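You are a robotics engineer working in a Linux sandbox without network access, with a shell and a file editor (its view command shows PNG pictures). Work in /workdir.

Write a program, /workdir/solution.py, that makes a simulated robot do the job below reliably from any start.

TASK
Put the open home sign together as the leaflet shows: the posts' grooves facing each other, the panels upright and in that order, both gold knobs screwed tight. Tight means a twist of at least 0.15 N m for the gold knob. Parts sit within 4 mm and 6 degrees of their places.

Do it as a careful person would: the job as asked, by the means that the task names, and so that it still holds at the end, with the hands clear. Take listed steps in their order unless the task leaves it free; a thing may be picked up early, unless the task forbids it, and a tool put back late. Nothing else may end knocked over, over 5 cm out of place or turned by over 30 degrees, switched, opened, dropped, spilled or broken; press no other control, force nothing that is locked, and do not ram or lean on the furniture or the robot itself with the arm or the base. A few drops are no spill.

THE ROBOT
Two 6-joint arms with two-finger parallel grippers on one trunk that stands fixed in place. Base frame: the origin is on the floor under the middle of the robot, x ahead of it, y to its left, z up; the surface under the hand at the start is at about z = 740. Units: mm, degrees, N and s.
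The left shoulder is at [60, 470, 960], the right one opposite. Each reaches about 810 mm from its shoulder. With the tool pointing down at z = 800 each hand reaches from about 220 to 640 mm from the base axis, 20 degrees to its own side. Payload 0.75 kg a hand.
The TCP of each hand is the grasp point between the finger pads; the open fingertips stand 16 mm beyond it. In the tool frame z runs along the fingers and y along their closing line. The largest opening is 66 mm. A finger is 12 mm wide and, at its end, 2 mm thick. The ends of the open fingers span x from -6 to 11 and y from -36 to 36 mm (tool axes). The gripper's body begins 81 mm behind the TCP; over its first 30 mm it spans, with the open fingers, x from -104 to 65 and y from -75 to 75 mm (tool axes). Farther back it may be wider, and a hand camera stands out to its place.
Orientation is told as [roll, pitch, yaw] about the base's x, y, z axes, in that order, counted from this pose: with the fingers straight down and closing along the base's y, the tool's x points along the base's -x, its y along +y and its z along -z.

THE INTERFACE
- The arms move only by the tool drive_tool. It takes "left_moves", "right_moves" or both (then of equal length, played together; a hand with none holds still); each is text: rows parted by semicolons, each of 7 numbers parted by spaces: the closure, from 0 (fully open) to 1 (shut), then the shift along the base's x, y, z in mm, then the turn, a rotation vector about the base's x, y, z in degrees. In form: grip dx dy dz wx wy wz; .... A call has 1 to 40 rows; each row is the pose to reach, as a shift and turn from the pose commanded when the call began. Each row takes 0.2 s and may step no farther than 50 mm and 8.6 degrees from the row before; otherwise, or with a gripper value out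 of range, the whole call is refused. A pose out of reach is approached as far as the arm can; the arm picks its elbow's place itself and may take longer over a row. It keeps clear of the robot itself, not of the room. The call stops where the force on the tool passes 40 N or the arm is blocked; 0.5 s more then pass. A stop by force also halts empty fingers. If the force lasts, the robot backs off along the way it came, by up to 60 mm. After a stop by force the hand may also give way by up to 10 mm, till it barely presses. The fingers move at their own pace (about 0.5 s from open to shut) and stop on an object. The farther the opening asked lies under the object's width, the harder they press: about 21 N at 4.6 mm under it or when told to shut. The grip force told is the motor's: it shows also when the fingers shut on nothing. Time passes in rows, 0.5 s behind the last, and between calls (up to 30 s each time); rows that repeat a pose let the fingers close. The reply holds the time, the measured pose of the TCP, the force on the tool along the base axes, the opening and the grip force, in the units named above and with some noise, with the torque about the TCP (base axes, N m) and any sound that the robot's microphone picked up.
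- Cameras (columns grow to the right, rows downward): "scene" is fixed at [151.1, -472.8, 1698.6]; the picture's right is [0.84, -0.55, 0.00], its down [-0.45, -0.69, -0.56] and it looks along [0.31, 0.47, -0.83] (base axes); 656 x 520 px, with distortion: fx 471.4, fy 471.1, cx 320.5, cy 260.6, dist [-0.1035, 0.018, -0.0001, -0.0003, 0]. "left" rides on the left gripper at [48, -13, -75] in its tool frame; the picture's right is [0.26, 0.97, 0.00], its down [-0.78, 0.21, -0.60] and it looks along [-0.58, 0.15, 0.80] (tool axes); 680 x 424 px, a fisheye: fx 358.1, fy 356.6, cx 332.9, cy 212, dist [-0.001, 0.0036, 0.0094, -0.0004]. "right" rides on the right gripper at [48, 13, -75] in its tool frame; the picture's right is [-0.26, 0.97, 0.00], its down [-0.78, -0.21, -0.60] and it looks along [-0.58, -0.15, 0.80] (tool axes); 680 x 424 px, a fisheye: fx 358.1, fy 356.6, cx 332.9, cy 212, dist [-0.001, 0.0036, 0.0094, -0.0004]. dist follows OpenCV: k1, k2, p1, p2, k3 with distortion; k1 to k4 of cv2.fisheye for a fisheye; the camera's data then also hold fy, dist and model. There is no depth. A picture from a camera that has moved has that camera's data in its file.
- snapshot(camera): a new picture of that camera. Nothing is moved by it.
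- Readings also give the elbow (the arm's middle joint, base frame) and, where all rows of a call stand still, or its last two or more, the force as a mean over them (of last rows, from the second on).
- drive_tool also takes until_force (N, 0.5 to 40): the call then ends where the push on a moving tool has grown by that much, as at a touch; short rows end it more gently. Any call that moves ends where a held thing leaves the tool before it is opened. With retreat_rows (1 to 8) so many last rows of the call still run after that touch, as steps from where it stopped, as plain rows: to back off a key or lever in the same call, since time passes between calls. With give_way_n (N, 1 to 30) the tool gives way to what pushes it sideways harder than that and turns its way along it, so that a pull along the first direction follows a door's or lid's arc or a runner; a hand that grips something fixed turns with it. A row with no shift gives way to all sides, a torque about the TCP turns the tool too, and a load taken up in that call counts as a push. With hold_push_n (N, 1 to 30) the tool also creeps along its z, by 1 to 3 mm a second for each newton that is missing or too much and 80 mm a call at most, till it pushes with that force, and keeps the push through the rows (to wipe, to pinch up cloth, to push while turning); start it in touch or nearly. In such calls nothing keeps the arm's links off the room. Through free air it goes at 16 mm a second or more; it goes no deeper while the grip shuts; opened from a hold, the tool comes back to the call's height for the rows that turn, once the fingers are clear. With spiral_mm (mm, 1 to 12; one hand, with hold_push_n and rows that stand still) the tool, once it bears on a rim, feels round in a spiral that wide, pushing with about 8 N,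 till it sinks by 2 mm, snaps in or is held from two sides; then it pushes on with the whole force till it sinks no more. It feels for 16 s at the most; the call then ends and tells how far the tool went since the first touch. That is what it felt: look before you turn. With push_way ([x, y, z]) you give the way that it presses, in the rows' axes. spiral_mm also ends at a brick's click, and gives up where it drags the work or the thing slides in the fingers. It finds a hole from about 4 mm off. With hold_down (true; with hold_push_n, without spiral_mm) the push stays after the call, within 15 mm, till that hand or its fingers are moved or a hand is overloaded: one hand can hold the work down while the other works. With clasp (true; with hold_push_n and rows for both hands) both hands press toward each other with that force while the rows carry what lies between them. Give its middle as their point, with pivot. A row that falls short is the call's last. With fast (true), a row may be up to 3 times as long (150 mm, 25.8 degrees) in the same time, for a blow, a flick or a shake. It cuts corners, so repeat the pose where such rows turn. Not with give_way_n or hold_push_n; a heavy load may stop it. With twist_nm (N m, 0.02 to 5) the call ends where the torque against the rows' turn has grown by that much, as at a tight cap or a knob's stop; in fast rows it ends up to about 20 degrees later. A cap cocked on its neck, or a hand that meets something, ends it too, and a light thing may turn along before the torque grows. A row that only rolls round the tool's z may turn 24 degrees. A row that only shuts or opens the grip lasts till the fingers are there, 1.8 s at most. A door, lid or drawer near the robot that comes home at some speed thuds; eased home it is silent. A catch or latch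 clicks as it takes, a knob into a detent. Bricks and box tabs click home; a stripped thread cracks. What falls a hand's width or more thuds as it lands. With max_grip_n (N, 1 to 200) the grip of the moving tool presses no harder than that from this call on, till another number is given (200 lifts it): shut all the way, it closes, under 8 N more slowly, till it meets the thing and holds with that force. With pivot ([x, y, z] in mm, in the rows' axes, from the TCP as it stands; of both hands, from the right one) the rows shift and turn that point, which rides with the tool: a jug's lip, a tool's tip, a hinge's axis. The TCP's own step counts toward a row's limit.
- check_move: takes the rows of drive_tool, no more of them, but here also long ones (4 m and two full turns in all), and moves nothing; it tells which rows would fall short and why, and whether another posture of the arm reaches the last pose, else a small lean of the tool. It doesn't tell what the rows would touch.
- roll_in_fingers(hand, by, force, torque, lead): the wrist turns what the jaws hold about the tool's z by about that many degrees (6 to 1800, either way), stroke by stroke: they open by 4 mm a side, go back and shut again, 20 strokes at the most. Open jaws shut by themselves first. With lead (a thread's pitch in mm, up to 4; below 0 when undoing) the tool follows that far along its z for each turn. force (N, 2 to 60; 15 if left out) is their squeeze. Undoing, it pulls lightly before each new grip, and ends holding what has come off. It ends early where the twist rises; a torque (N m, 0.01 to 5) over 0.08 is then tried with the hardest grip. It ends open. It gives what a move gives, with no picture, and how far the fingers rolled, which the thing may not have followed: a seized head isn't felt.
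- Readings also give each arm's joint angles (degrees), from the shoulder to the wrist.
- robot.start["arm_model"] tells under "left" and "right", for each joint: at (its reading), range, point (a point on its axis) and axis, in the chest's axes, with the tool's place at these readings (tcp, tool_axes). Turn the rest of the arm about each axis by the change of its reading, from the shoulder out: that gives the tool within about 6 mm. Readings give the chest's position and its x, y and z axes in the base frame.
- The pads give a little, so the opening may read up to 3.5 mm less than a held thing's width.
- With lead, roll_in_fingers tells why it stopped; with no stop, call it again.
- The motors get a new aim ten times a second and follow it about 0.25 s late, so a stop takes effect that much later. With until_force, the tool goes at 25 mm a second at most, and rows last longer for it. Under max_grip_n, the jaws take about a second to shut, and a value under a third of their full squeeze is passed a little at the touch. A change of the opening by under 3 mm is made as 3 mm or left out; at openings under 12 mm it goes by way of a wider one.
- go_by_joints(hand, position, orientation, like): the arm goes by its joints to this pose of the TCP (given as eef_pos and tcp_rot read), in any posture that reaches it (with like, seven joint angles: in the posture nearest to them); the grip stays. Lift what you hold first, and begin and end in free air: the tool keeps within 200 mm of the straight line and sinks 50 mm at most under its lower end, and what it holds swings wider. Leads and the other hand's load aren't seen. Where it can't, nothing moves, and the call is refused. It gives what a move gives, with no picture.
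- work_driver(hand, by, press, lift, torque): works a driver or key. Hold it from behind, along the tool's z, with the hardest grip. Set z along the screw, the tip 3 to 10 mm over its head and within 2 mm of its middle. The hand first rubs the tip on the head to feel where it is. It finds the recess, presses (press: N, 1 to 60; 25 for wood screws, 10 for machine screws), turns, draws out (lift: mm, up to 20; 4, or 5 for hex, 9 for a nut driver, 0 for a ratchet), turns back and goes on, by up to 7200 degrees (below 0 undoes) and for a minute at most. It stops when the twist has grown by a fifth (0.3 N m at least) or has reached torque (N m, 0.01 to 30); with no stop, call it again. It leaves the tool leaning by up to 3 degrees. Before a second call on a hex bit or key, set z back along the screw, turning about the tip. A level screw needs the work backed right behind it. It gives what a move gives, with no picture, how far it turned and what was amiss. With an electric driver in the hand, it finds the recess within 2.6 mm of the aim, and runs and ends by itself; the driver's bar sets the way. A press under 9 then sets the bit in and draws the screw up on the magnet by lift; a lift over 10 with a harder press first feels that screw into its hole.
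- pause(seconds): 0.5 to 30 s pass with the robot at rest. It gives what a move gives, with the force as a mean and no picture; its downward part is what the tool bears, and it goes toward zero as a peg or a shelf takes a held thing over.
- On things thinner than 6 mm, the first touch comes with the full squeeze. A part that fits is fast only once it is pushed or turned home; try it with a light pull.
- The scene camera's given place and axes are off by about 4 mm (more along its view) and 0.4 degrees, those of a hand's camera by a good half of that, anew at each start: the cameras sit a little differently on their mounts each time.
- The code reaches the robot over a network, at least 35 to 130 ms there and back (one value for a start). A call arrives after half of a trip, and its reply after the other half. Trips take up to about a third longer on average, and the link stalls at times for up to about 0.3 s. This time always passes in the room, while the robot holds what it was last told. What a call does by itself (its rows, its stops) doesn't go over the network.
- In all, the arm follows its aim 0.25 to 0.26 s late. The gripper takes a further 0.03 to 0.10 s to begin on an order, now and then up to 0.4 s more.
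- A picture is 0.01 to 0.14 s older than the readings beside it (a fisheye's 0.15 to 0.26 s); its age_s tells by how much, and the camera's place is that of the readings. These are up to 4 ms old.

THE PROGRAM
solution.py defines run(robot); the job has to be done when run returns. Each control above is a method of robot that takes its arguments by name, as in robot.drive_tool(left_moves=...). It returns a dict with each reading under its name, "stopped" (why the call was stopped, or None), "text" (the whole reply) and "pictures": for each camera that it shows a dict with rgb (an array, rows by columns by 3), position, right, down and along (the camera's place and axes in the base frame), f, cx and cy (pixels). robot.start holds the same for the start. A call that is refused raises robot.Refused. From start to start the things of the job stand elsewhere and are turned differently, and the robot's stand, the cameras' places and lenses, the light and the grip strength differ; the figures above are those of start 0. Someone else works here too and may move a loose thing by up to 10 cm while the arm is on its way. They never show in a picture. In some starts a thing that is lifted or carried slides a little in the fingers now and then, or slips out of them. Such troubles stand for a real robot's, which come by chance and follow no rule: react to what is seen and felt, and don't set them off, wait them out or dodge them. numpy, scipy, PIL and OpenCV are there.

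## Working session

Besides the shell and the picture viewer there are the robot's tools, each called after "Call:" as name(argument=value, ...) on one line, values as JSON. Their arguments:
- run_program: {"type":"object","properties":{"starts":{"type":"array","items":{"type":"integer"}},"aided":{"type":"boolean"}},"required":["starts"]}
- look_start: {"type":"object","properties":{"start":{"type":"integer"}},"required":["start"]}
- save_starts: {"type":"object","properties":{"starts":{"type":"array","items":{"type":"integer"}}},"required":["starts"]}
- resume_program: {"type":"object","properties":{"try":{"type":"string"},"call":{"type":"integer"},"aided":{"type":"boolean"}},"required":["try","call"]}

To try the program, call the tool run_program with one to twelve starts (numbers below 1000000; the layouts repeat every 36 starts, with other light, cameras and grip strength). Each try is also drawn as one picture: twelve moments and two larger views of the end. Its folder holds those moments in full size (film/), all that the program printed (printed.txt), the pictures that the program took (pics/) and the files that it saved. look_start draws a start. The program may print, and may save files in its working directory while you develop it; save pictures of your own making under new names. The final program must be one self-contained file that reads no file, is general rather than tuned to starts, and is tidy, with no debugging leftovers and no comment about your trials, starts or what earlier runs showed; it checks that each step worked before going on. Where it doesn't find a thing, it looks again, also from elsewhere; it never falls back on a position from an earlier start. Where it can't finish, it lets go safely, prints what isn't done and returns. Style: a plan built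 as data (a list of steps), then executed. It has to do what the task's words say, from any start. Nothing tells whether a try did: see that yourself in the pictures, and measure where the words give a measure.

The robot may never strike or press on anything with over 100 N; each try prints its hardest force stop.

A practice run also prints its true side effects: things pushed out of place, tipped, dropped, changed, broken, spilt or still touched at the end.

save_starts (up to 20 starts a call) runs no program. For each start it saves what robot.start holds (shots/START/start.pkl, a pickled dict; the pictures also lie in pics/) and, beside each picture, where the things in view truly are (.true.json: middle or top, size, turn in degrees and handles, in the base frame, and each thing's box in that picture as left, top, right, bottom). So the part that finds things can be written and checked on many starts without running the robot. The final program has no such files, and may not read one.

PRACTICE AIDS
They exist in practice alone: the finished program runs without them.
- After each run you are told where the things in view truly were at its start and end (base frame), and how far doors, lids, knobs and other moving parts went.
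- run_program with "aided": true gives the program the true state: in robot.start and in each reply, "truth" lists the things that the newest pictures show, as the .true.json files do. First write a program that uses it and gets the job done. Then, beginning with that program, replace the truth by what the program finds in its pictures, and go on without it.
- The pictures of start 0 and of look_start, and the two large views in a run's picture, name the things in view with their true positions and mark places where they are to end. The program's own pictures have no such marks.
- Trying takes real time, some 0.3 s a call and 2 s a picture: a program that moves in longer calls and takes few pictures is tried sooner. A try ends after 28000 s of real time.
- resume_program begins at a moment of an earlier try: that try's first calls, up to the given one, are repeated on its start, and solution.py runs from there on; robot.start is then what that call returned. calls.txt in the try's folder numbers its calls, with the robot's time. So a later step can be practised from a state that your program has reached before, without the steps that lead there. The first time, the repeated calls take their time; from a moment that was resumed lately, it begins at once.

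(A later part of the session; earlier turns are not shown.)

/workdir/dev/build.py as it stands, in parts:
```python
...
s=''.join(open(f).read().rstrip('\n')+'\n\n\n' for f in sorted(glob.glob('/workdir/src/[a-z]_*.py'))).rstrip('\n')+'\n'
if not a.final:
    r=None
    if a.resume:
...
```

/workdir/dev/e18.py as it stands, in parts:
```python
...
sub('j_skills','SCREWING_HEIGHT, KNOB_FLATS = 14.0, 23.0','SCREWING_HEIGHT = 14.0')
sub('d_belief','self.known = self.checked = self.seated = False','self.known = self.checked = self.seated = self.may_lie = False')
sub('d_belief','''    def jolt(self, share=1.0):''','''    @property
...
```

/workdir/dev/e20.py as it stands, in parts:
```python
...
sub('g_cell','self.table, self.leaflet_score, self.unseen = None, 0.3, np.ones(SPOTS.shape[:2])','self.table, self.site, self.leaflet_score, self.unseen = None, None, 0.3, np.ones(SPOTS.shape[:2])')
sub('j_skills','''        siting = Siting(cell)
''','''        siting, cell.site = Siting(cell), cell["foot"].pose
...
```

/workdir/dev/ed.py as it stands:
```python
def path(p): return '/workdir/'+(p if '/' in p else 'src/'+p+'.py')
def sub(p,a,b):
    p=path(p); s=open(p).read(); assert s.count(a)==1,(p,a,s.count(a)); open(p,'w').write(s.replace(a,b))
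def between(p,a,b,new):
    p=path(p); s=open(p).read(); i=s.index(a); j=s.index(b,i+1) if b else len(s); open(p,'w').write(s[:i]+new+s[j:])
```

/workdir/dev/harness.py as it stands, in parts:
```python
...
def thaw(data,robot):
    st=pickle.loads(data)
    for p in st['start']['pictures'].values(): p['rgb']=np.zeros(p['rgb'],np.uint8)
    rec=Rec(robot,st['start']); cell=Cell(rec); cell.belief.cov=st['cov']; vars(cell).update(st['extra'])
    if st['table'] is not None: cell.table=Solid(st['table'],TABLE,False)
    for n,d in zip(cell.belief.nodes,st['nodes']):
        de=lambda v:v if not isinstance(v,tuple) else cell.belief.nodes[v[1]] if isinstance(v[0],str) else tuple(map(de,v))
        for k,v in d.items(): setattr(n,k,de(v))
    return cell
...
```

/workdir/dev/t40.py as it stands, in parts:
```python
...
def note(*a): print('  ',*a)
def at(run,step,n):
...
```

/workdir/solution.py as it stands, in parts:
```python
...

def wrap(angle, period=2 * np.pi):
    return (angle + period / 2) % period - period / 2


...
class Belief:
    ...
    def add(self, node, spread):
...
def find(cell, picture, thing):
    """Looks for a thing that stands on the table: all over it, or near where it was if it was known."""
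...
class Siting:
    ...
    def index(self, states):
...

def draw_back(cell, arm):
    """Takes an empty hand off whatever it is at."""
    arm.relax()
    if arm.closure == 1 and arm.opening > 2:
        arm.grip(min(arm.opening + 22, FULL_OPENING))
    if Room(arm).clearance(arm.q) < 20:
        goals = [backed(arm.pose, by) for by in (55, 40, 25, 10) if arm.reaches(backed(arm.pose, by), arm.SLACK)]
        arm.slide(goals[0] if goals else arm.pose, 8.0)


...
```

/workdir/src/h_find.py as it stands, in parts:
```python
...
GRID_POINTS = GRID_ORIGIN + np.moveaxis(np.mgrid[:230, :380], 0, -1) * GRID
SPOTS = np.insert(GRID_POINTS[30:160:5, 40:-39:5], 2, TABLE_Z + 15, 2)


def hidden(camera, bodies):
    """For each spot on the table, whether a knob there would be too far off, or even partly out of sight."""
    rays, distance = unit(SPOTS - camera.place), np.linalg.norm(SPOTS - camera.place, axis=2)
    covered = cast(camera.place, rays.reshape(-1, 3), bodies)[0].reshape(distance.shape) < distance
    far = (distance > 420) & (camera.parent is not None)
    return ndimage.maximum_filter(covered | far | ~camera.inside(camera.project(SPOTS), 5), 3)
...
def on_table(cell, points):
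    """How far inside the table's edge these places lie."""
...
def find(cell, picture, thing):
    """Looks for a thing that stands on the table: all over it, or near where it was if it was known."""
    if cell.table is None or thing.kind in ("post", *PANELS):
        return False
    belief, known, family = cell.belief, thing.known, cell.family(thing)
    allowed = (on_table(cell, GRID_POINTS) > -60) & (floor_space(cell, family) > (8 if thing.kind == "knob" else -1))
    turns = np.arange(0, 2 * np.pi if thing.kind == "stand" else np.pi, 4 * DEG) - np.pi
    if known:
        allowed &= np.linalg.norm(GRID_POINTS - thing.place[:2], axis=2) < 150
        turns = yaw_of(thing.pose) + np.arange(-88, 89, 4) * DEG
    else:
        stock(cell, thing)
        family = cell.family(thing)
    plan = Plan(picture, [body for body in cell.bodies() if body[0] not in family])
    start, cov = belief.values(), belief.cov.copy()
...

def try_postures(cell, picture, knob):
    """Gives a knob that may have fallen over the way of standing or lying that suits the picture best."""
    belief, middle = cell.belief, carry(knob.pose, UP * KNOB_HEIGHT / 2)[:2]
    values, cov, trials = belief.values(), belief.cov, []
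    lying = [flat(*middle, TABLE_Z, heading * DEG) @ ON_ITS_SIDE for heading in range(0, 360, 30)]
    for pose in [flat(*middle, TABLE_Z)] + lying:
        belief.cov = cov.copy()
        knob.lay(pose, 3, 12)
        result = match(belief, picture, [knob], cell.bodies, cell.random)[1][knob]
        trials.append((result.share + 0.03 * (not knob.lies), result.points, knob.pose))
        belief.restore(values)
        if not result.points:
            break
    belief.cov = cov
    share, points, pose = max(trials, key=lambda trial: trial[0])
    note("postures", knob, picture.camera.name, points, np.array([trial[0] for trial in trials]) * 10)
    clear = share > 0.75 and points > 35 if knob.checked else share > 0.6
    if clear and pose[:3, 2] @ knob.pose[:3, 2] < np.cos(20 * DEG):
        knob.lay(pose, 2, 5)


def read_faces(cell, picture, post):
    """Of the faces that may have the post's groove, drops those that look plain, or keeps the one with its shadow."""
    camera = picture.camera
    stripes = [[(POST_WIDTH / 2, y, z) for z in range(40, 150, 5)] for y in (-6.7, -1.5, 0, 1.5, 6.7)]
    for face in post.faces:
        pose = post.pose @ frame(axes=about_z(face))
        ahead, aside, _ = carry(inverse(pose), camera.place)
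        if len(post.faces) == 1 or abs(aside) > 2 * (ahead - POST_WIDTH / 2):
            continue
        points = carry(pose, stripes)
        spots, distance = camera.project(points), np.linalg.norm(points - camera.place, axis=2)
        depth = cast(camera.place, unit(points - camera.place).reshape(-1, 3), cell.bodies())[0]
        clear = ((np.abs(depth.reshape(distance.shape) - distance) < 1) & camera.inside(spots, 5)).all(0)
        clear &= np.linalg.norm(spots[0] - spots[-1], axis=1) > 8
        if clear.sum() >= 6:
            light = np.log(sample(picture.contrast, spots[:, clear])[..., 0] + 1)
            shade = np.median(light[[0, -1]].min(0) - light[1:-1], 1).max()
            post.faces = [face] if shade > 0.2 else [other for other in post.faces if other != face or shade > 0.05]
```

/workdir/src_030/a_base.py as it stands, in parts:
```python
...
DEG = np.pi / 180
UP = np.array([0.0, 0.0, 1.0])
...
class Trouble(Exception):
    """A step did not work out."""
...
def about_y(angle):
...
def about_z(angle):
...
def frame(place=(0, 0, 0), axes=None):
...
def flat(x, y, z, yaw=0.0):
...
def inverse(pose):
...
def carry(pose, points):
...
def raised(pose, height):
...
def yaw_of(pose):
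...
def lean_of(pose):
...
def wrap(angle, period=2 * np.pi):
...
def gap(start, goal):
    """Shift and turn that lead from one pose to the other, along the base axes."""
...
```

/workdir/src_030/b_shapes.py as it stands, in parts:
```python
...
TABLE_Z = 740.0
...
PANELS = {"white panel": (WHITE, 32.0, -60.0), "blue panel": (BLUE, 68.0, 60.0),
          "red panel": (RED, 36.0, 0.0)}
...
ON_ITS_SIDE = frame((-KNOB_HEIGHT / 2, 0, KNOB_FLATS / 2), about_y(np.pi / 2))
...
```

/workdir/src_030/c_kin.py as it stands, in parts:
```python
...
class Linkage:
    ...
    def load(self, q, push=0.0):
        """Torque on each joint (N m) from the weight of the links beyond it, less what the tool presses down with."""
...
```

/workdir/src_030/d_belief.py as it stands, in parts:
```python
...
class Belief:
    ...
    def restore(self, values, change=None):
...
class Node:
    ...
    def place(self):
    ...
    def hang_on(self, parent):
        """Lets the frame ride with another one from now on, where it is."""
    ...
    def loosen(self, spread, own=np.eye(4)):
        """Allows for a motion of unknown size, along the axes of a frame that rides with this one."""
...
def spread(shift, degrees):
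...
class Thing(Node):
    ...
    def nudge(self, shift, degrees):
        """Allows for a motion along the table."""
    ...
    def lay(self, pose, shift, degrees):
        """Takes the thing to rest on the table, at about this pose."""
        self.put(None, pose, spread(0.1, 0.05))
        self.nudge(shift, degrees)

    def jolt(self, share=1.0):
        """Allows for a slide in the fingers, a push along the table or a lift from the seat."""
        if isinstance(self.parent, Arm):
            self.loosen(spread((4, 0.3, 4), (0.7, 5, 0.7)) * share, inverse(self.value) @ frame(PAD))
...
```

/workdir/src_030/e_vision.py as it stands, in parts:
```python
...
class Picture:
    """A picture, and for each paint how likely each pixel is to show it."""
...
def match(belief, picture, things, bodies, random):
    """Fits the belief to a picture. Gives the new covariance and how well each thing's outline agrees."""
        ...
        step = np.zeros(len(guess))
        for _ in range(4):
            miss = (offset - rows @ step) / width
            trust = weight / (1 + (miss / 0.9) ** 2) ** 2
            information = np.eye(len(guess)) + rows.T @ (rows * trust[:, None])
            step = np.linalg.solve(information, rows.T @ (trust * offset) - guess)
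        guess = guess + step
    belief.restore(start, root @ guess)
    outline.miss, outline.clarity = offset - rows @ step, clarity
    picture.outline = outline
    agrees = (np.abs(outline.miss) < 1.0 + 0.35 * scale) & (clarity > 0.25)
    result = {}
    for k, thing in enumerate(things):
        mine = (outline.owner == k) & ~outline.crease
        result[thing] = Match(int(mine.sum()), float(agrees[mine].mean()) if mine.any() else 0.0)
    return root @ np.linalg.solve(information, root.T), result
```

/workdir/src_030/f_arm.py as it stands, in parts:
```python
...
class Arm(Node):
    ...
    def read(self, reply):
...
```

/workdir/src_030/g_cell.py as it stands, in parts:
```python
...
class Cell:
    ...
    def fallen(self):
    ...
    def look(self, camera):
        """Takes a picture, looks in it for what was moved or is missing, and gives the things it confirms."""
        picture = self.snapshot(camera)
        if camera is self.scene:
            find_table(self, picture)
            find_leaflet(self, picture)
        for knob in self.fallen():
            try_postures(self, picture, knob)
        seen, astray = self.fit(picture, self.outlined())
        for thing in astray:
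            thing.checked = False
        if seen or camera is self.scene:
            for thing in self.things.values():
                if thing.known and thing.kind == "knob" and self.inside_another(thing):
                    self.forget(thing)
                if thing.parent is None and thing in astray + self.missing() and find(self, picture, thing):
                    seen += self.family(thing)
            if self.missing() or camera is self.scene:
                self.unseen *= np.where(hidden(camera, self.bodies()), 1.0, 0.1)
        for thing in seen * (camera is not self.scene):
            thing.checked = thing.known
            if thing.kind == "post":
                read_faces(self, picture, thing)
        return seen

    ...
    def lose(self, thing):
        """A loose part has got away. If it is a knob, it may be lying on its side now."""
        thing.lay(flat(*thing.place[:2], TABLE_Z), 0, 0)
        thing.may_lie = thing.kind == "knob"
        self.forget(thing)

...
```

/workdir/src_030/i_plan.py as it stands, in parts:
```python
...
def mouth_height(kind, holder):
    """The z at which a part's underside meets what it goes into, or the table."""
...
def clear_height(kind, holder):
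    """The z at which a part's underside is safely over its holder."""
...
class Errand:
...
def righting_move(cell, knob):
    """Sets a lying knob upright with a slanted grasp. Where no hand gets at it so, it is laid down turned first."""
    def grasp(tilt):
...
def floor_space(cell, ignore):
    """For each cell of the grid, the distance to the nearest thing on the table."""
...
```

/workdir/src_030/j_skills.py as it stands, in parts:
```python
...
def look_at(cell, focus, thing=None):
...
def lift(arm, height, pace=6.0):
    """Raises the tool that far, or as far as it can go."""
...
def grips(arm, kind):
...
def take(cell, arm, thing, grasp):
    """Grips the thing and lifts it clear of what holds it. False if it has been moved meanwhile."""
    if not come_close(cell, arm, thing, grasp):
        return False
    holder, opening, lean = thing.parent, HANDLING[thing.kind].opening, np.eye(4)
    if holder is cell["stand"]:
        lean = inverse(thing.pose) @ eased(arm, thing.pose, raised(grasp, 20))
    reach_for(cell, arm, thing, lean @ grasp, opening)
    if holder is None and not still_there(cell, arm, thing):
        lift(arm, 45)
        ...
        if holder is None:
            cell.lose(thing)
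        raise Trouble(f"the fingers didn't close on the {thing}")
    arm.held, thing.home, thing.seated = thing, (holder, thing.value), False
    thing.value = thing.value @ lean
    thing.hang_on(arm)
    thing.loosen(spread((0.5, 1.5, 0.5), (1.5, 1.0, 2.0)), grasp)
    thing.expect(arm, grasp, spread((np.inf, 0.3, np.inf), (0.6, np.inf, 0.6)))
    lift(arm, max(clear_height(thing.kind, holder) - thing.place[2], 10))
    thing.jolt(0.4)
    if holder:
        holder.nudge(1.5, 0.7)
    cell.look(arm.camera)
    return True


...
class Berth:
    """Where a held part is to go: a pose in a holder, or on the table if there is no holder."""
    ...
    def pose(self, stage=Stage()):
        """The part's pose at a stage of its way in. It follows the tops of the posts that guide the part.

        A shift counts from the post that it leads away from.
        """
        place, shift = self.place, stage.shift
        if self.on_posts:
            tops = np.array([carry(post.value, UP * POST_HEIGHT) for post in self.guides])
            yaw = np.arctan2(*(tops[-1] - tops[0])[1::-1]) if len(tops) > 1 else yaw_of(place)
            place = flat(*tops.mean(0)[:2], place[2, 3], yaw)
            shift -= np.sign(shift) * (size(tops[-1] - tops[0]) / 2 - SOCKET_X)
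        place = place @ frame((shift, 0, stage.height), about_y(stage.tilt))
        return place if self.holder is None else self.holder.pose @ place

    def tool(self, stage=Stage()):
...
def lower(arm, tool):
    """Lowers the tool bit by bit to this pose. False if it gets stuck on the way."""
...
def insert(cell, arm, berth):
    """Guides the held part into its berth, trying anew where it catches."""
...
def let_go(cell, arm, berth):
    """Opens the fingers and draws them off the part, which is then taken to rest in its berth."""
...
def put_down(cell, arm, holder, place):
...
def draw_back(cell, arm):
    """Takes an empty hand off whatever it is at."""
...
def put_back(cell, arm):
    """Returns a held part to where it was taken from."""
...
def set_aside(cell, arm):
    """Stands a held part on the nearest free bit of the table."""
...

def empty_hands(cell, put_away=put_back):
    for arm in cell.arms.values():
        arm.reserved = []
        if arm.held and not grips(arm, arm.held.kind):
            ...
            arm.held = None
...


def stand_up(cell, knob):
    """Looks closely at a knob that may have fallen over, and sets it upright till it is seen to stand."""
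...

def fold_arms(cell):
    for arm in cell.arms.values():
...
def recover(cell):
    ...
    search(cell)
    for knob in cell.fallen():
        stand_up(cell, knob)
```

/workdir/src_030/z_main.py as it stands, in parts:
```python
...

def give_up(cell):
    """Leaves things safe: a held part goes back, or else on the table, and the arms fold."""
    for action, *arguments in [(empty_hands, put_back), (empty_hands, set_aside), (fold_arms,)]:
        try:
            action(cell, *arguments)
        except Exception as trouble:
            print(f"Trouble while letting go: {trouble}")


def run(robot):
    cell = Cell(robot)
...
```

```bash
cd /workdir/dev; cat > e21.py <<'E'
from ed import *
sub('j_skills','place = place @ frame((shift, 0, stage.height), about_y(stage.tilt))','place = raised(place @ frame((shift, 0, 0), about_y(stage.tilt)), stage.height)')
between('h_find','def try_postures','def read_faces','''def try_postures(cell, picture, thing):
    """Gives a thing that may have fallen the way of resting that suits the picture best."""
    belief, (postures, shift, degrees, distinct) = cell.belief, POSTURES[thing.kind]
    under = flat(*carry(thing.pose, thing.hull.middle)[:2], TABLE_Z, yaw_of(thing.pose) * (thing.kind == "rail"))
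    values, cov, trials = belief.values(), belief.cov, []
    for posture in [np.eye(4), *postures]:
        belief.cov = cov.copy()
        thing.lay(under @ posture, shift, degrees)
        result = match(belief, picture, [thing], cell.bodies, cell.random)[1][thing]
        trials.append((result.share + 0.03 * (not trials), result.points, thing.pose))
        belief.restore(values)
        if not result.points:
            break
    belief.cov = cov
    share, points, pose = max(trials, key=lambda trial: trial[0])
    note("postures", thing, picture.camera.name, points, np.array([trial[0] for trial in trials]) * 10)
    clear = share > 0.75 and points > 35 if thing.checked else share > 0.6
    if clear and pose[:3, 2] @ thing.pose[:3, 2] < np.cos(distinct * DEG):
        thing.lay(pose, 2, 5)


''')
sub('h_find','''SPOTS = np.insert(GRID_POINTS[30:160:5, 40:-39:5], 2, TABLE_Z + 15, 2)
''','''SPOTS = np.insert(GRID_POINTS[30:160:5, 40:-39:5], 2, TABLE_Z + 15, 2)

# How else a fallen part may rest: a knob on its side, the rail with one end on something. With the poses go
# their doubt in mm and degrees, and the degrees by which two of them count as distinct.
Postures = namedtuple("Postures", "poses shift degrees distinct")
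POSTURES = {"knob": Postures([frame(axes=about_z(heading * DEG)) @ ON_ITS_SIDE for heading in range(0, 360, 30)], 3, 12, 20),
            "rail": Postures([frame(UP * 14, about_y(tilt * DEG)) for tilt in (-6.5, 6.5)], 8, 3, 3)}
''')
sub('h_find','''    allowed = (on_table(cell, GRID_POINTS) > -60) & (floor_space(cell, family) > (8 if thing.kind == "knob" else -1))
''','''    allowed = on_table(cell, GRID_POINTS) > (10 if thing.kind == "rail" else -60)
    allowed &= floor_space(cell, family) > (8 if thing.kind == "knob" else -1)
''')
sub('d_belief','''        self.nudge(shift, degrees)

''','''        self.nudge(shift, degrees)
        if self.kind == "rail" and lean_of(pose) > 2 * DEG:
            self.loosen(spread((0, 0, 3), (2, 1.5, 0)))

''')
sub('g_cell','''        """A loose part has got away. If it is a knob, it may be lying on its side now."""''','''        """A loose part has got away, and may rest in another posture now."""''')
sub('g_cell','thing.may_lie = thing.kind == "knob"','thing.may_lie = thing.kind in POSTURES')
sub('g_cell','''        for knob in self.fallen():
            try_postures(self, picture, knob)''','''        for thing in self.fallen():
            try_postures(self, picture, thing)''')
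between('j_skills','def stand_up','def fold_arms','''def stand_up(cell, thing):
    """Looks closely at a part that may have fallen; a knob on its side is set upright, till it is seen to stand."""
    for _ in range(8):
        if not any(thing in look_at(cell, thing.place, thing) for _ in range(3)):
            cell.lose(thing)
            break
        if not thing.lies:
            thing.may_lie = False
            return
        move = righting_move(cell, thing)
        note("right", thing, move.cost, move.arm, "tilt", np.arccos(-move.grasp[2, 2]) / DEG, thing.place, thing.pose[:3, 2], move.goal[:3, 3], move.goal[:3, 2])
        if take(cell, move.arm, thing, move.grasp):
            put_down(cell, move.arm, None, move.goal)
    raise Trouble(f"the {thing} doesn't stand")


''')
sub('j_skills','''    for knob in cell.fallen():
        stand_up(cell, knob)''','''    for thing in cell.fallen():
        stand_up(cell, thing)''')
E
python e21.py; sed -i 's/may_lie/fell/g' ../src/*.py; sed -i 's/for k,v in d.items(): setattr(n,k,de(v))/for k,v in d.items(): setattr(n,k.replace("may_lie","fell"),de(v))/' harness.py; python t40.py | grep -v "^0\."; grep -n "def raised" -A3 ../src/a_base.py; grep -n "self.middle" ../src/*.py
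cat > t41.py <<'E'
from t40 import *
import t40
for run,step,g,n,name in (('030_start48',4,172,175,'first post'),('030_start48',4,100,103,'first post')):
  for j in (0.4,1,3):
    cell,cam,rgb,o=at(run,step,n); B,st,log,F=pickle.load(open(f'/workdir/runs/{run}/log.pkl','rb'))
    arm=cell.arms['right']; arm.read(log[g-1][2]); th=cell[name]; th.hang_on(arm); arm.held=th; arm.read(o)
    th.loosen(spread((0.5,1.5,0.5),(1.5,1,2))); th.jolt(j); before=th.pose
    seen=cell.look(cam); print(n,j,th in seen,gap(before,th.pose)/spread(1,1))
    if th not in seen:
        for d in (0,10,20,30,40):
            v=cell.belief.values(); c=cell.belief.cov.copy(); th.value=inverse(arm.pose)@raised(before,-d)
            print(d,match(cell.belief,Picture(cam,rgb),[th],cell.bodies,cell.random)[1][th],gap(before,th.pose)/spread(1,1)); cell.belief.restore(v); cell.belief.cov=c
E
python t41.py
```

```text
True True [436.7 265.8 758.6] -18.586718657215087 6.901699008602977 1.1089859008789062 [([441.0, 263.0, 760.0], -19.0)]
True True [436.8 265.7 758.6] -18.571427915188334 6.831745074274162 1.0695915222167969 [([441.0, 263.0, 760.0], -19.0)]
True True [385.7 449.9 746. ] -167.19807759736534 0.0024500635089479026 1.1156842708587646 [([382.0, 454.0, 746.0], 13.0)]
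70:def raised(pose, height):
71-    return shifted(pose, UP * height)
72-
73-
../src/b_shapes.py:30:        self.middle = (self.points.min(0) + self.points.max(0)) / 2
../src/b_shapes.py:31:        self.radius = np.linalg.norm(self.points - self.middle, axis=1).max()
../src/b_shapes.py:44:        to = self.middle - origin
../src/g_cell.py:19:        self.middles = np.array([carry(inverse(into), solid.middle) for into, solid, _ in self.obstacles])
../src/g_cell.py:29:            apart = np.linalg.norm(self.middles - np.clip(self.middles, low, high), axis=1) - self.radii
175 0.4 False [ 0. -0. -0.  0. -0.  0.]
0 Match(points=66, share=0.4393939393939394) [ 0.7  0.4 -0.2 -0.7  2.   0.4]
10 Match(points=40, share=0.275) [  0.1   0.  -10.1  -0.5   0.1   0.4]
20 Match(points=18, share=0.7222222222222222) [ -0.1   0.3 -21.    0.6   0.5   0.6]
30 Match(points=23, share=0.9565217391304348) [ -0.2   0.  -29.4   1.6   0.1   0.3]
40 Match(points=22, share=0.5) [ -0.3   0.2 -39.7   2.1  -0.5  -0.4]
175 1 True [ -0.4  -0.2 -29.2   1.6   0.1   0.4]
175 3 True [ -0.2   0.1 -29.    1.6   0.2   0.4]
103 0.4 True [-0.9 -0.  -0.2 -0.3  0.5 -1.4]
103 1 True [ 0.2 -1.9  0.2 -1.   0.1 -1.5]
103 3 True [-3.9 -2.9  0.5 -1.4  1.7 -1.4]
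```

```bash
cd /workdir/dev; cat > e22.py <<'E'
from ed import *
sub('j_skills','''    lift(arm, max(clear_height(thing.kind, holder) - thing.place[2], 10))
    thing.jolt(0.4)
    if holder:
        holder.nudge(1.5, 0.7)
    cell.look(arm.camera)
    return True
''','''    return draw_out(cell, arm)


def draw_out(cell, arm):
    """Lifts the gripped part and sees that it came along. A post that stayed in its socket is let go again."""
    thing, holder = arm.held, arm.held.home[0]
    lift(arm, max(clear_height(thing.kind, holder) - thing.place[2], 10))
    height = thing.place[2]
    thing.jolt(0.4)
    if holder:
        holder.nudge(1.5, 0.7)
    if thing not in cell.look(arm.camera) and thing.kind == "post":
        thing.jolt(2.5)
        cell.look(arm.camera)
    slid = height - thing.place[2]
    if slid > 4:
        note("SLID", thing, slid)
        if thing.kind == "post" and thing.place[2] < mouth_height("post", holder) - 3:
            berth = Berth(cell, thing, *thing.home)
            lower(arm, berth.tool())
            let_go(cell, arm, berth)
            return False
        lift(arm, slid)
    return True
''')
sub('j_skills','''"""Grips the thing and lifts it clear of what holds it. False if it has been moved meanwhile."""''','''"""Grips the thing and lifts it clear of what holds it. False if it has to be taken anew."""''')
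between('j_skills','def empty_hands','def stand_up','''def empty_hands(cell, last_resort=False):
    """Puts held parts back, or else on the table; a panel, which doesn't stand there, only as a last resort."""
    for arm in cell.arms.values():
        arm.reserved = []
        if arm.held and not grips(arm, arm.held.kind):
            cell.lose(arm.held)
            arm.held = None
        if not arm.held:
            draw_back(cell, arm)
    for arm in cell.arms.values():
        try:
            if arm.held:
                put_back(cell, arm)
        except Trouble:
            if not arm.held or not grips(arm, arm.held.kind) or (arm.held.kind in PANELS and not last_resort):
                raise
            note("ASIDE", arm.held)
            set_aside(cell, arm)


''')
between('z_main','def give_up','def run','''def give_up(cell):
    """Leaves things safe: a held part goes back, or else on the table, and the arms fold."""
    for action, *arguments in [(empty_hands,), (empty_hands, True), (fold_arms,)]:
        try:
            action(cell, *arguments)
        except Exception as trouble:
            print(f"Trouble while letting go: {trouble}")


''')
E
python e22.py; cat x_drop.py; sed -n '/^class Solid/,/^def /p' ../src/b_shapes.py | head -5; sed -n 330,447p ../src/i_plan.py
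```

```text
def drop(cell,name,tilt,height):
    knob=cell[name]
    for _ in range(4):
        cost=takes(cell,knob); a,k=np.unravel_index(cost.argmin(),cost.shape); arm=cell.arms[SIDES[a]]; grasp=GRASPS['knob'][0][k]
        if take(cell,arm,knob,grasp): break
    places=free_places(cell,knob,np.arange(8)*np.pi/4); places=places[on_table(cell,places[:,:3,3])>90]
    goals=raised(places,height)@frame(axes=about_y(tilt*DEG)); tools=tool_for(knob,goals); room=Room(arm)
    ok=np.flatnonzero(arm.reaches(tools,15)&(tools[:,2,2]<-.5)); cell.random.shuffle(ok)
    ok=sorted(ok[:60],key=lambda k:size(goals[k,:3,3]-knob.place))
    k=next(k for k in ok if room.clearance(arm.joints(tools[k]))>8)
    cell.go(arm,tools[k]); note('DROP',knob,knob.place,knob.pose[:3,2])
    arm.grip(50); cell.lose(knob); arm.held=None; lift(arm,40)
    for _ in range(3):
        try: recover(cell); break
        except Trouble as e: note('TROUBLE',e)
    note('AFTER',knob,knob.known,knob.may_lie,knob.place,[(t['centre'],t['tilt']) for t in REC.truth if 'knob' in t['name']])
PLAN=[PLAN[0],Step('drop one',drop,['first knob',60,22]),Step('drop two',drop,['second knob',10,70]),PLAN[-1]]
def perform(cell,step):
    try: step.action(cell,*step.arguments); return True
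    except Exception as e: note('TROUBLE',e); return False
class Solid:
    """A convex piece of a shape, with its faces and the edges that a picture can show."""

    def __init__(self, points, paint, outlined=True):
        self.points = np.array(points, float)
    """Finds a place for the foot from which the arms can do everything, and the tows that lead there.

    The foot is towed by shut fingertips in a socket. It follows like a trailer.
    """

    CELL = np.array([16.0, 16.0, 7.5 * DEG])
    CORNER = np.array([240.0, -320.0, 0.0])
    SHAPE = (22, 41, 24)
    RIM = border(*FOOT_SIZE[:2], 24.0)
    TRAILER, STEP = 250.0, 12.0

    def __init__(self, cell):
        self.cell, self.foot = cell, cell["foot"]
        self.knobs = [thing for thing in cell.known() if thing.kind == "knob"]
        self.space = floor_space(cell, [self.foot] + [knob for knob in self.knobs if takes(cell, knob).min() < np.inf])
        self.edge = on_table(cell, GRID_POINTS).astype(np.float32)
        gone = [self.foot, *cell.family(cell["block"])[1:], *cell.family(cell["stand"])[1:]]
        self.take = {thing: takes(cell, thing, () if thing.parent else gone) for thing in cell.known() if thing.kind in HANDLING}
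        states = self.CORNER + np.moveaxis(np.indices(self.SHAPE), 0, -1) * self.CELL
        cost = self.work(states.reshape(-1, 3), 8.0).reshape(self.SHAPE)
        worst = ndimage.maximum_filter(cost, 3, mode=("nearest", "nearest", "wrap"))
        self.costs = (cost + np.minimum(worst, cost + 5)) / 2

    def state(self):
        return np.r_[self.foot.place[:2], yaw_of(self.foot.pose)]

    def work(self, states, spare):
        """What it costs to build the sign with the foot in these states."""
        cell, rim = self.cell, spread_out(states, self.RIM)
        overhang = np.maximum(-at_places(self.edge, rim).min(1), 0)
        ends = spread_out(states, np.array([(-SOCKET_X, 0), (SOCKET_X, 0)]))
        fit = at_places(self.space, rim).min(1) > 2 * spare - 4
        fit &= (at_places(self.edge, ends).min(1) > 16 + spare) & (at_places(self.edge, states[:, :2]) > 26 + spare / 2)
        reach = [np.linalg.norm(ends - arm.link.shoulder[:2], axis=2) for arm in cell.arms.values()]
        fit &= np.minimum(*reach).max(1) < 600
        feet = poses_of(states[fit])
        posts = {thing: take for thing, take in self.take.items() if thing.kind == "post"}
        cost = np.min([order[0] for order in post_orders(cell, posts, (-1, 1), feet, spare)], 0)
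        cost += panel_work(cell, {name: self.take[cell[name]] for name in PANELS}, feet, spare).min(0)
        studs = [puts(cell, "knob", feet @ seat("knob", end), spare) for end in (-1, 1)]
        cost += np.min([sum(np.minimum(least(self.take[knob] + put), least(put) + RELAY_COST["knob"])
                            for knob, put in zip(knobs, studs)) for knobs in (self.knobs, self.knobs[::-1])], 0)
        rail, put = self.take[cell["rail"]], np.minimum(*[puts(cell, "rail", feet @ seat("rail", 0, k), spare) for k in (0, 2)])
        cost += np.minimum(least(rail + put), rail.min() + least(put) + RELAY_COST["rail"] + 3)
        costs = np.full(len(states), np.inf)
        costs[fit] = cost + 0.1 * overhang[fit]
        return costs

    def index(self, states):
        cells = np.round((states - self.CORNER) / self.CELL).astype(int)
        return np.ravel_multi_index(np.moveaxis(cells, -1, 0), self.SHAPE, mode=("clip", "clip", "wrap"))

    def crossed(self, states):
        """For each knob, whether the foot would come too near it."""
        to = np.array([knob.place[:2] @ (1, 1j) for knob in self.knobs]) - (states[..., :2] @ (1, 1j))[..., None]
        to = to * np.exp(-1j * states[..., 2:])
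        return np.hypot(np.maximum(np.abs(to.real) - FOOT_SIZE[0] / 2, 0), np.maximum(np.abs(to.imag) - FOOT_SIZE[1] / 2, 0)) < 30

    def rays(self, states, steps=22):
        """The states along straight tows from each state, by either socket, in every direction."""
        ends, ways = np.array([-1, 1])[:, None], np.exp(2j * np.pi * np.arange(24) / 24)
        axis = (np.exp(1j * states[:, 2])[:, None, None] * ends) * np.ones(24)
        pin = (states[:, :2] @ (1, 1j))[:, None, None] + axis * SOCKET_X
        out, pins, steady = [], [], (axis * ways.conj()).real > -0.6
        for _ in range(steps):
            wheel, pin = pin - axis * self.TRAILER, pin + ways * self.STEP
            axis = (pin - wheel) / np.abs(pin - wheel)
            middle = pin - axis * SOCKET_X
            out.append(np.stack([middle.real, middle.imag, np.angle(axis * ends)], -1))
            pins.append(np.stack([pin.real, pin.imag], -1))
        return np.stack(out, 3), np.stack(pins, 3), steady

    def tows(self, grain=1.7, width=150):
        """Best first: the cost of towing and building, and the tows. Where there are none, it searches more finely."""
        arms, start = list(self.cell.arms.values()), self.state()
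        posts = np.array([thing.place[:2] for thing in self.take if thing.kind == "post"])
        rim = spread_out(start, self.RIM)
        room = min(6.0, at_places(self.space, rim).min() - 1)
        good = self.costs < self.costs.min() + 3
        farness = ndimage.distance_transform_edt(~np.tile(good, 3), (16, 16, 25))[..., self.SHAPE[2]:2 * self.SHAPE[2]]
        beam, results, visited = [(0.0, start, np.zeros(len(self.knobs), bool), [])], [], []
        for count in range(1, 10):
            paid, states, cleared, paths = zip(*beam)
            rays, pins, steady = self.rays(np.array(states))
            rim = spread_out(rays, self.RIM)
            space = at_places(self.space, rim).min(-1)
            edge = np.minimum(at_places(self.edge, pins), at_places(self.edge, rays[..., :2]) - 20)
            free = steady[..., None] & (space > room) & (edge > 8)
            free &= np.linalg.norm(pins[..., None, :] - posts, axis=-1).min(-1) > 80
            crossed = np.logical_or.accumulate(self.crossed(rays), 3) | np.array(cleared)[:, None, None, None]
            cost = np.array(paid)[:, None, None, None] + np.cumsum(
                0.06 + 0.01 * np.maximum(28 - space, 0) + 0.06 * np.maximum(14 - space, 0) + 0.02 * np.maximum(22 - edge, 0), 3)
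            cost = cost + RELAY_COST["knob"] * (crossed.sum(-1) - np.sum(cleared, 1)[:, None, None, None])
            by_arm = []
            for arm in arms:
                distance = np.linalg.norm(pins - arm.link.shoulder[:2], axis=-1)
                far = np.maximum.accumulate(np.where(free & (distance < 690), np.square(np.maximum(distance - 580, 0) / 40), np.inf), 3)
                by_arm.append(cost + far + 1.0)
            cost, which, cells = np.min(by_arm, 0), np.argmin(by_arm, 0), self.index(rays)
            cost[..., 0] = np.inf

            def entry(k):
                b, e, _, n = k = np.unravel_index(k, cost.shape)
                tow = Tow(arms[which[k]], 2 * e - 1, np.vstack([states[b], rays[k[:3]][:n + 1]]))
                return cost[k], rays[k], crossed[k], paths[b] + [tow]

            total = (cost + self.costs.flat[cells]).ravel()
            results += [(total[k], entry(k)[3]) for k in np.argsort(total)[:12] if np.isfinite(total[k])]
            order = np.argsort((cost + 0.02 * farness.flat[cells]).ravel())[:np.isfinite(cost).sum()]
            coarse = np.round(rays.reshape(-1, 3)[order] / (self.CELL * grain)) @ (1e6, 1e3, 1)
            cells, firsts = np.unique(coarse, return_index=True)
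            firsts = np.sort(firsts[~np.isin(cells, visited)])[:width]
            beam, visited = [entry(k) for k in order[firsts]], np.r_[visited, coarse[firsts]]
            if not beam or (results and count >= 4):
                break
        return sorted(results, key=lambda result: result[0]) if results or grain < 1 else self.tows(0.5, 400)
```

```bash
cd /workdir/dev; cat > e23.py <<'E'
from ed import *
sub('e_vision','''    outline.miss, outline.clarity = offset - rows @ step, clarity
    picture.outline = outline
    agrees = (np.abs(outline.miss) < 1.0''','''    outline.miss, outline.clarity, picture.outline = offset - rows @ step, clarity, outline  # dev
    agrees = (np.abs(offset - rows @ step) < 1.0''')
sub('dev/build.py','''if not a.final:
''','''if a.final:
    import re
    s=s.replace('def note(*a):\\n    pass\\n\\n\\n','')
    s=''.join(l for l in s.splitlines(True) if not re.match(r'\\s*note\\(',l) and not l.rstrip().endswith('# dev'))
    compile(s,'solution','exec')
else:
''')
E
python e23.py; cd ..; python dev/build.py --final; cp solution.py /tmp/final.py; grep -n -i "note\|picture.outline\|print(\|open(\|truth" solution.py; wc solution.py; awk 'length>140' solution.py | wc -l; cat src/a_base.py | head -40; sed -n 1,24p src/b_shapes.py; sed -n '1,/^class Outline/p' src/e_vision.py
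```

```text
2753:            print(f"Trouble while trying to {step.words}: {trouble}")
2766:            print(f"Trouble while letting go: {trouble}")
2774:            print("Not done: " + "; ".join(step.words for step in PLAN[done:]))
2776:    print("The sign is put together.")
  2776  15970 132056 solution.py
0
"""Assembles the open home sign: foot, two posts, three panels, top rail, two knobs.

Units are mm, radians and N. A pose is a 4 x 4 matrix in the base frame. The arms' readings are
off by some degrees, so one filter estimates the parts' poses together with the arms' and the
cameras' errors by fitting models of the parts to the pictures. Every fine move is aimed by it.
"""
import heapq
import itertools
from collections import namedtuple

import cv2
import numpy as np
from scipy import ndimage
from scipy.spatial import ConvexHull
from scipy.spatial.transform import Rotation

DEG = np.pi / 180
UP = np.array([0.0, 0.0, 1.0])
SIDES = ("left", "right")


class Trouble(Exception):
    """A step did not work out."""


# ---------------------------------------------------------------- poses

def turn(vector):
    return Rotation.from_rotvec(vector).as_matrix()


def turn_vector(matrix):
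    return Rotation.from_matrix(matrix).as_rotvec()


def about_y(angle):
    c, s = np.cos(angle), np.sin(angle)
    return np.array([[c, 0.0, s], [0.0, 1.0, 0.0], [-s, 0.0, c]])


# ---------------------------------------------------------------- shapes of the parts

TABLE, WHITE, DARK, WOOD, GOLD, RED, BLUE, BRASS, STEEL, ROBOT, PAPER, ROOM, DARK_TOP, WOOD_TOP = range(14)

TABLE_Z = 740.0
FOOT_SIZE = (270.0, 100.0, 24.0)
SOCKET_X = 100.0
SOCKET_FLOOR = 6.0
POST_WIDTH, POST_HEIGHT, STUD_TOP = 20.0, 155.0, 175.0
BLOCK_HOLE_Y, BLOCK_FLOOR = 40.0, 6.0
SLOT_FLOOR = 8.0
BLOCK_SIZE, STAND_SIZE = (70.0, 160.0, 28.0), (120.0, 170.0, 19.0)
PANEL_LENGTH, PANEL_THICKNESS = 189.0, 5.0
PANELS = {"white panel": (WHITE, 32.0, -60.0), "blue panel": (BLUE, 68.0, 60.0),
          "red panel": (RED, 36.0, 0.0)}
RAIL_SIZE = (244.0, 26.0, 12.0)
KNOB_RADIUS, KNOB_FLATS, KNOB_HEIGHT = 12.5, 23.0, 29.0
ON_ITS_SIDE = frame((-KNOB_HEIGHT / 2, 0, KNOB_FLATS / 2), about_y(np.pi / 2))
LEAFLET_WIDTH, LEAFLET_HEIGHT, LEAFLET_LEAN, LEAFLET_DEPTH = 420.0, 265.0, 141.0, 193.0


class Solid:
    """A convex piece of a shape, with its faces and the edges that a picture can show."""

# ---------------------------------------------------------------- pictures

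# Mean and deviation of log(green / red), log(blue / green) and log(green), counted from the table's.
PAINTS = {
    TABLE: [((0.0, 0.0, -0.05), (0.05, 0.04, 0.3)), ((-0.06, 0.0, -0.55), (0.05, 0.04, 0.3))],
    WHITE: [((-0.245, -0.005, 0.15), (0.045, 0.045, 0.27))],
    DARK: [((-0.235, 0.02, -1.1), (0.055, 0.055, 0.33))],
    WOOD: [((-0.42, -0.29, -0.25), (0.06, 0.07, 0.33))],
    GOLD: [((-0.42, -0.48, -0.15), (0.07, 0.14, 0.35))],
    RED: [((-1.0, -0.02, -0.9), (0.25, 0.08, 0.35))],
    BLUE: [((-0.12, 0.32, -1.0), (0.13, 0.1, 0.35))],
    BRASS: [((-0.17, -0.3, -0.4), (0.1, 0.11, 0.4))],
}
ALIKE = {WOOD: (WOOD, GOLD), GOLD: (GOLD, WOOD, BRASS), BRASS: (BRASS, GOLD, WOOD), STEEL: (DARK,), ROBOT: (DARK,),
         PAPER: (WHITE,), DARK_TOP: (DARK, WHITE), WOOD_TOP: (WOOD, GOLD, BRASS, WHITE)}
# A top face may glare, which makes it look white.
GLARING = {DARK: DARK_TOP, WOOD: WOOD_TOP}
CONTRAST = np.array([[0.33, 0.34, 0.33], [-1.5, 1.5, 0.0], [0.0, -1.2, 1.2]], np.float32)


def sample(image, spots):
    """Bilinear values at an array of (column, row) spots, 0 outside the picture."""
    points = spots.reshape(-1, 2).astype(np.float32)
    count = len(points)
    points = np.pad(points, ((0, -count % 512 or 512 * (count == 0)), (0, 0))).reshape(-1, 512, 2)
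    values = cv2.remap(image, points, None, cv2.INTER_LINEAR)
    return values.reshape((-1,) + image.shape[2:])[:count].reshape(spots.shape[:-1] + image.shape[2:])


class Camera(Node):
    def __init__(self, belief, name, data, parent, mount, doubt):
        super().__init__(belief, parent, mount, doubt)
        self.name, self.lens, self.size = name, data, np.array(data["rgb"].shape[1::-1])
        self.table_tone = np.array([0.24, 0.0, 5.0], np.float32)

    def project(self, points):
        x, y, z = np.moveaxis(carry(inverse(self.pose), points), -1, 0)
        lens, k = self.lens, self.lens["dist"]
        if lens["model"] == "fisheye":
            radius = np.hypot(x, y) + 1e-9
            angle = np.arctan2(radius, z)
            a = np.minimum(angle, 1.3) ** 2
            scale = angle * (1 + a * (k[0] + a * (k[1] + a * (k[2] + a * k[3])))) / radius
            x, y = x * scale, y * scale
        else:
            x, y = x / np.maximum(z, 1), y / np.maximum(z, 1)
            a = np.minimum(x * x + y * y, 1.5)
            scale = 1 + a * (k[0] + a * (k[1] + a * k[4]))
            x, y = (x * scale + 2 * k[2] * x * y + k[3] * (a + 2 * x * x),
                    y * scale + 2 * k[3] * x * y + k[2] * (a + 2 * y * y))
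        return np.stack([lens["f"] * x + lens["cx"], lens["fy"] * y + lens["cy"]], -1)

    def inside(self, spots, border):
        return ((spots > border) & (spots < self.size - 1 - border)).all(-1)

    def spots(self, points):
        """Spots of the points, and how these move with the points."""
        spots = self.project(points)
        return spots, np.stack([(self.project(points + 0.01 * axis) - spots) / 0.01 for axis in np.eye(3)], -1)


class Picture:
    """A picture, and for each paint how likely each pixel is to show it."""

    def __init__(self, camera, rgb):
        self.camera, self.rgb = camera, rgb
        rgb = np.asarray(rgb, np.float32)
        logs = np.log(cv2.GaussianBlur(rgb, (0, 0), 0.7) + 8)
        tone = np.dstack([logs[..., 1] - logs[..., 0], logs[..., 2] - logs[..., 1], logs[..., 1]])
        teal = (tone[..., 0] > 0.13) & (tone[..., 0] < 0.6) & (np.abs(tone[..., 1]) < 0.16) & (tone[..., 2] > 4.1)
        if teal.mean() > 0.02:
            camera.table_tone = np.median(tone[teal], 0)
        tone -= camera.table_tone
        odds = np.zeros((len(PAINTS),) + rgb.shape[:2], np.float32)
        for paint, modes in PAINTS.items():
            for mean, deviation in modes:
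                distance = np.square((tone - np.float32(mean)) / np.float32(deviation)).sum(2)
                odds[paint] += (1 + distance / 8) ** -5.5 / np.float32(np.prod(deviation) * len(modes))
        self.odds = odds / (odds.sum(0) + 0.3)
        self.contrast = cv2.GaussianBlur(rgb, (0, 0), 0.6) @ CONTRAST.T * np.exp(5 - camera.table_tone[2])
        self.maps = {}

    def chance(self, paint, blur=0):
        if (paint, blur) not in self.maps:
            plain = self.odds[list(ALIKE.get(paint, (paint,)))].sum(0)
            self.maps[paint, blur] = cv2.GaussianBlur(plain, (0, 0), blur) if blur else plain
        return self.maps[paint, blur]


def camera_pose(data):
    axes = np.column_stack([data["right"], data["down"], data["along"]])
    return frame(data["position"], turn(turn_vector(axes)))


def cast(origin, rays, bodies):
    """Distance, paint, normal and owner of the first of the (owner, pose, solids) that each ray meets."""
    depth, normal = np.full(len(rays), np.inf), np.zeros((len(rays), 3))
    paint, owner = np.full(len(rays), ROOM), np.full(len(rays), None)
    for body, pose, solids in bodies:
        own_origin, own_rays = carry(inverse(pose), origin), rays @ pose[:3, :3]
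        for solid in solids:
            reach, facing = solid.hits(own_origin, own_rays)
            nearer = reach < depth
            depth[nearer], paint[nearer], owner[nearer] = reach[nearer], solid.paint, body
            normal[nearer] = facing[nearer] @ pose[:3, :3].T
    return depth, paint, normal, owner


class Outline:
```

```bash
cd /workdir; cat > dev/lint.py <<'E'
import ast,sys,builtins,re
s=open(sys.argv[1]).read(); t=ast.parse(s)
top=set()
for n in t.body:
    if isinstance(n,(ast.FunctionDef,ast.ClassDef)): top.add(n.name)
    elif isinstance(n,(ast.Import,ast.ImportFrom)): top|={(a.asname or a.name).split('.')[0] for a in n.names}
    else: top|={x.id for x in ast.walk(n) if isinstance(x,ast.Name) and isinstance(x.ctx,ast.Store)}
loads=[x.id for x in ast.walk(t) if isinstance(x,ast.Name) and isinstance(x.ctx,ast.Load)]
print('unused top',[n for n in top if n not in loads])
attrs={x.attr for x in ast.walk(t) if isinstance(x,ast.Attribute) and isinstance(x.ctx,ast.Load)}
for c in [n for n in t.body if isinstance(n,ast.ClassDef)]:
    for f in c.body:
        if isinstance(f,ast.FunctionDef) and f.name not in attrs and not f.name.startswith('__'): print('unused method',c.name,f.name)
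print('stored only',{x.attr for x in ast.walk(t) if isinstance(x,ast.Attribute) and isinstance(x.ctx,ast.Store)}-attrs)
fs=[n for n in t.body if isinstance(n,ast.FunctionDef)]+[f for c in t.body if isinstance(c,ast.ClassDef) for f in c.body if isinstance(f,ast.FunctionDef)]
for f in fs:
    st={x.id for x in ast.walk(f) if isinstance(x,ast.Name) and isinstance(x.ctx,ast.Store)}|{a.arg for x in ast.walk(f) if isinstance(x,ast.arguments) for a in x.args+[y for y in (x.vararg,x.kwarg) if y]}|{x.name for x in ast.walk(f) if isinstance(x,(ast.FunctionDef,ast.ExceptHandler)) and x.name and x is not f}
    ld={x.id for x in ast.walk(f) if isinstance(x,ast.Name) and isinstance(x.ctx,ast.Load)}
    u=st-ld-{'_','self'}
    if u: print('unused in',f.name,u)
    m=ld-st-top-set(dir(builtins))
    if m: print('UNDEFINED in',f.name,m)
E
python dev/lint.py solution.py
```

```text
unused top ['heapq', 'wrap', 'run', '_']
stored only set()
unused in draw_back {'cell'}
```

```bash
cd /workdir/dev; grep -n "wrap(" tools.py harness.py; cat > e24.py <<'E'
from ed import *
sub('a_base','import heapq\n','')
s=open(path('a_base')).read(); i=s.index('def wrap'); j=s.find('\n\n\n',i); print(s[i:j if j>0 else None])
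open(path('a_base'),'w').write((s[:i]+(s[j+3:] if j>0 else '')).rstrip('\n')+'\n')
sub('j_skills','def draw_back(cell, arm)','def draw_back(arm)')
sub('j_skills','draw_back(cell, arm)','draw_back(arm)')
E
python e24.py; cd ..; python dev/build.py --final; python dev/lint.py solution.py; cp solution.py /tmp/final.py; python dev/build.py --extra dev/x_mishaps.py; python -c "import solution"; rm -rf src_031; cp -r src src_031
```

```text
tools.py:23:        a=0 if th.kind=='knob' else wrap(yaw_of(th.pose)-t['yaw']*DEG,np.pi if th.kind in('foot','rail') else 2*np.pi)/DEG
def wrap(angle, period=2 * np.pi):
    return (angle + period / 2) % period - period / 2
unused top ['run', '_']
stored only set()
```

```bash
cd /workdir; printf 'def wrap(angle, period=2 * np.pi):\n    return (angle + period / 2) %% period - period / 2\n' | cat - dev/tools.py > /tmp/t && mv /tmp/t dev/tools.py; python dev/build.py --extra dev/x_mishaps.py; python -c "import solution; print(solution.wrap(7))"
```

```text
0.7168146928204138
```

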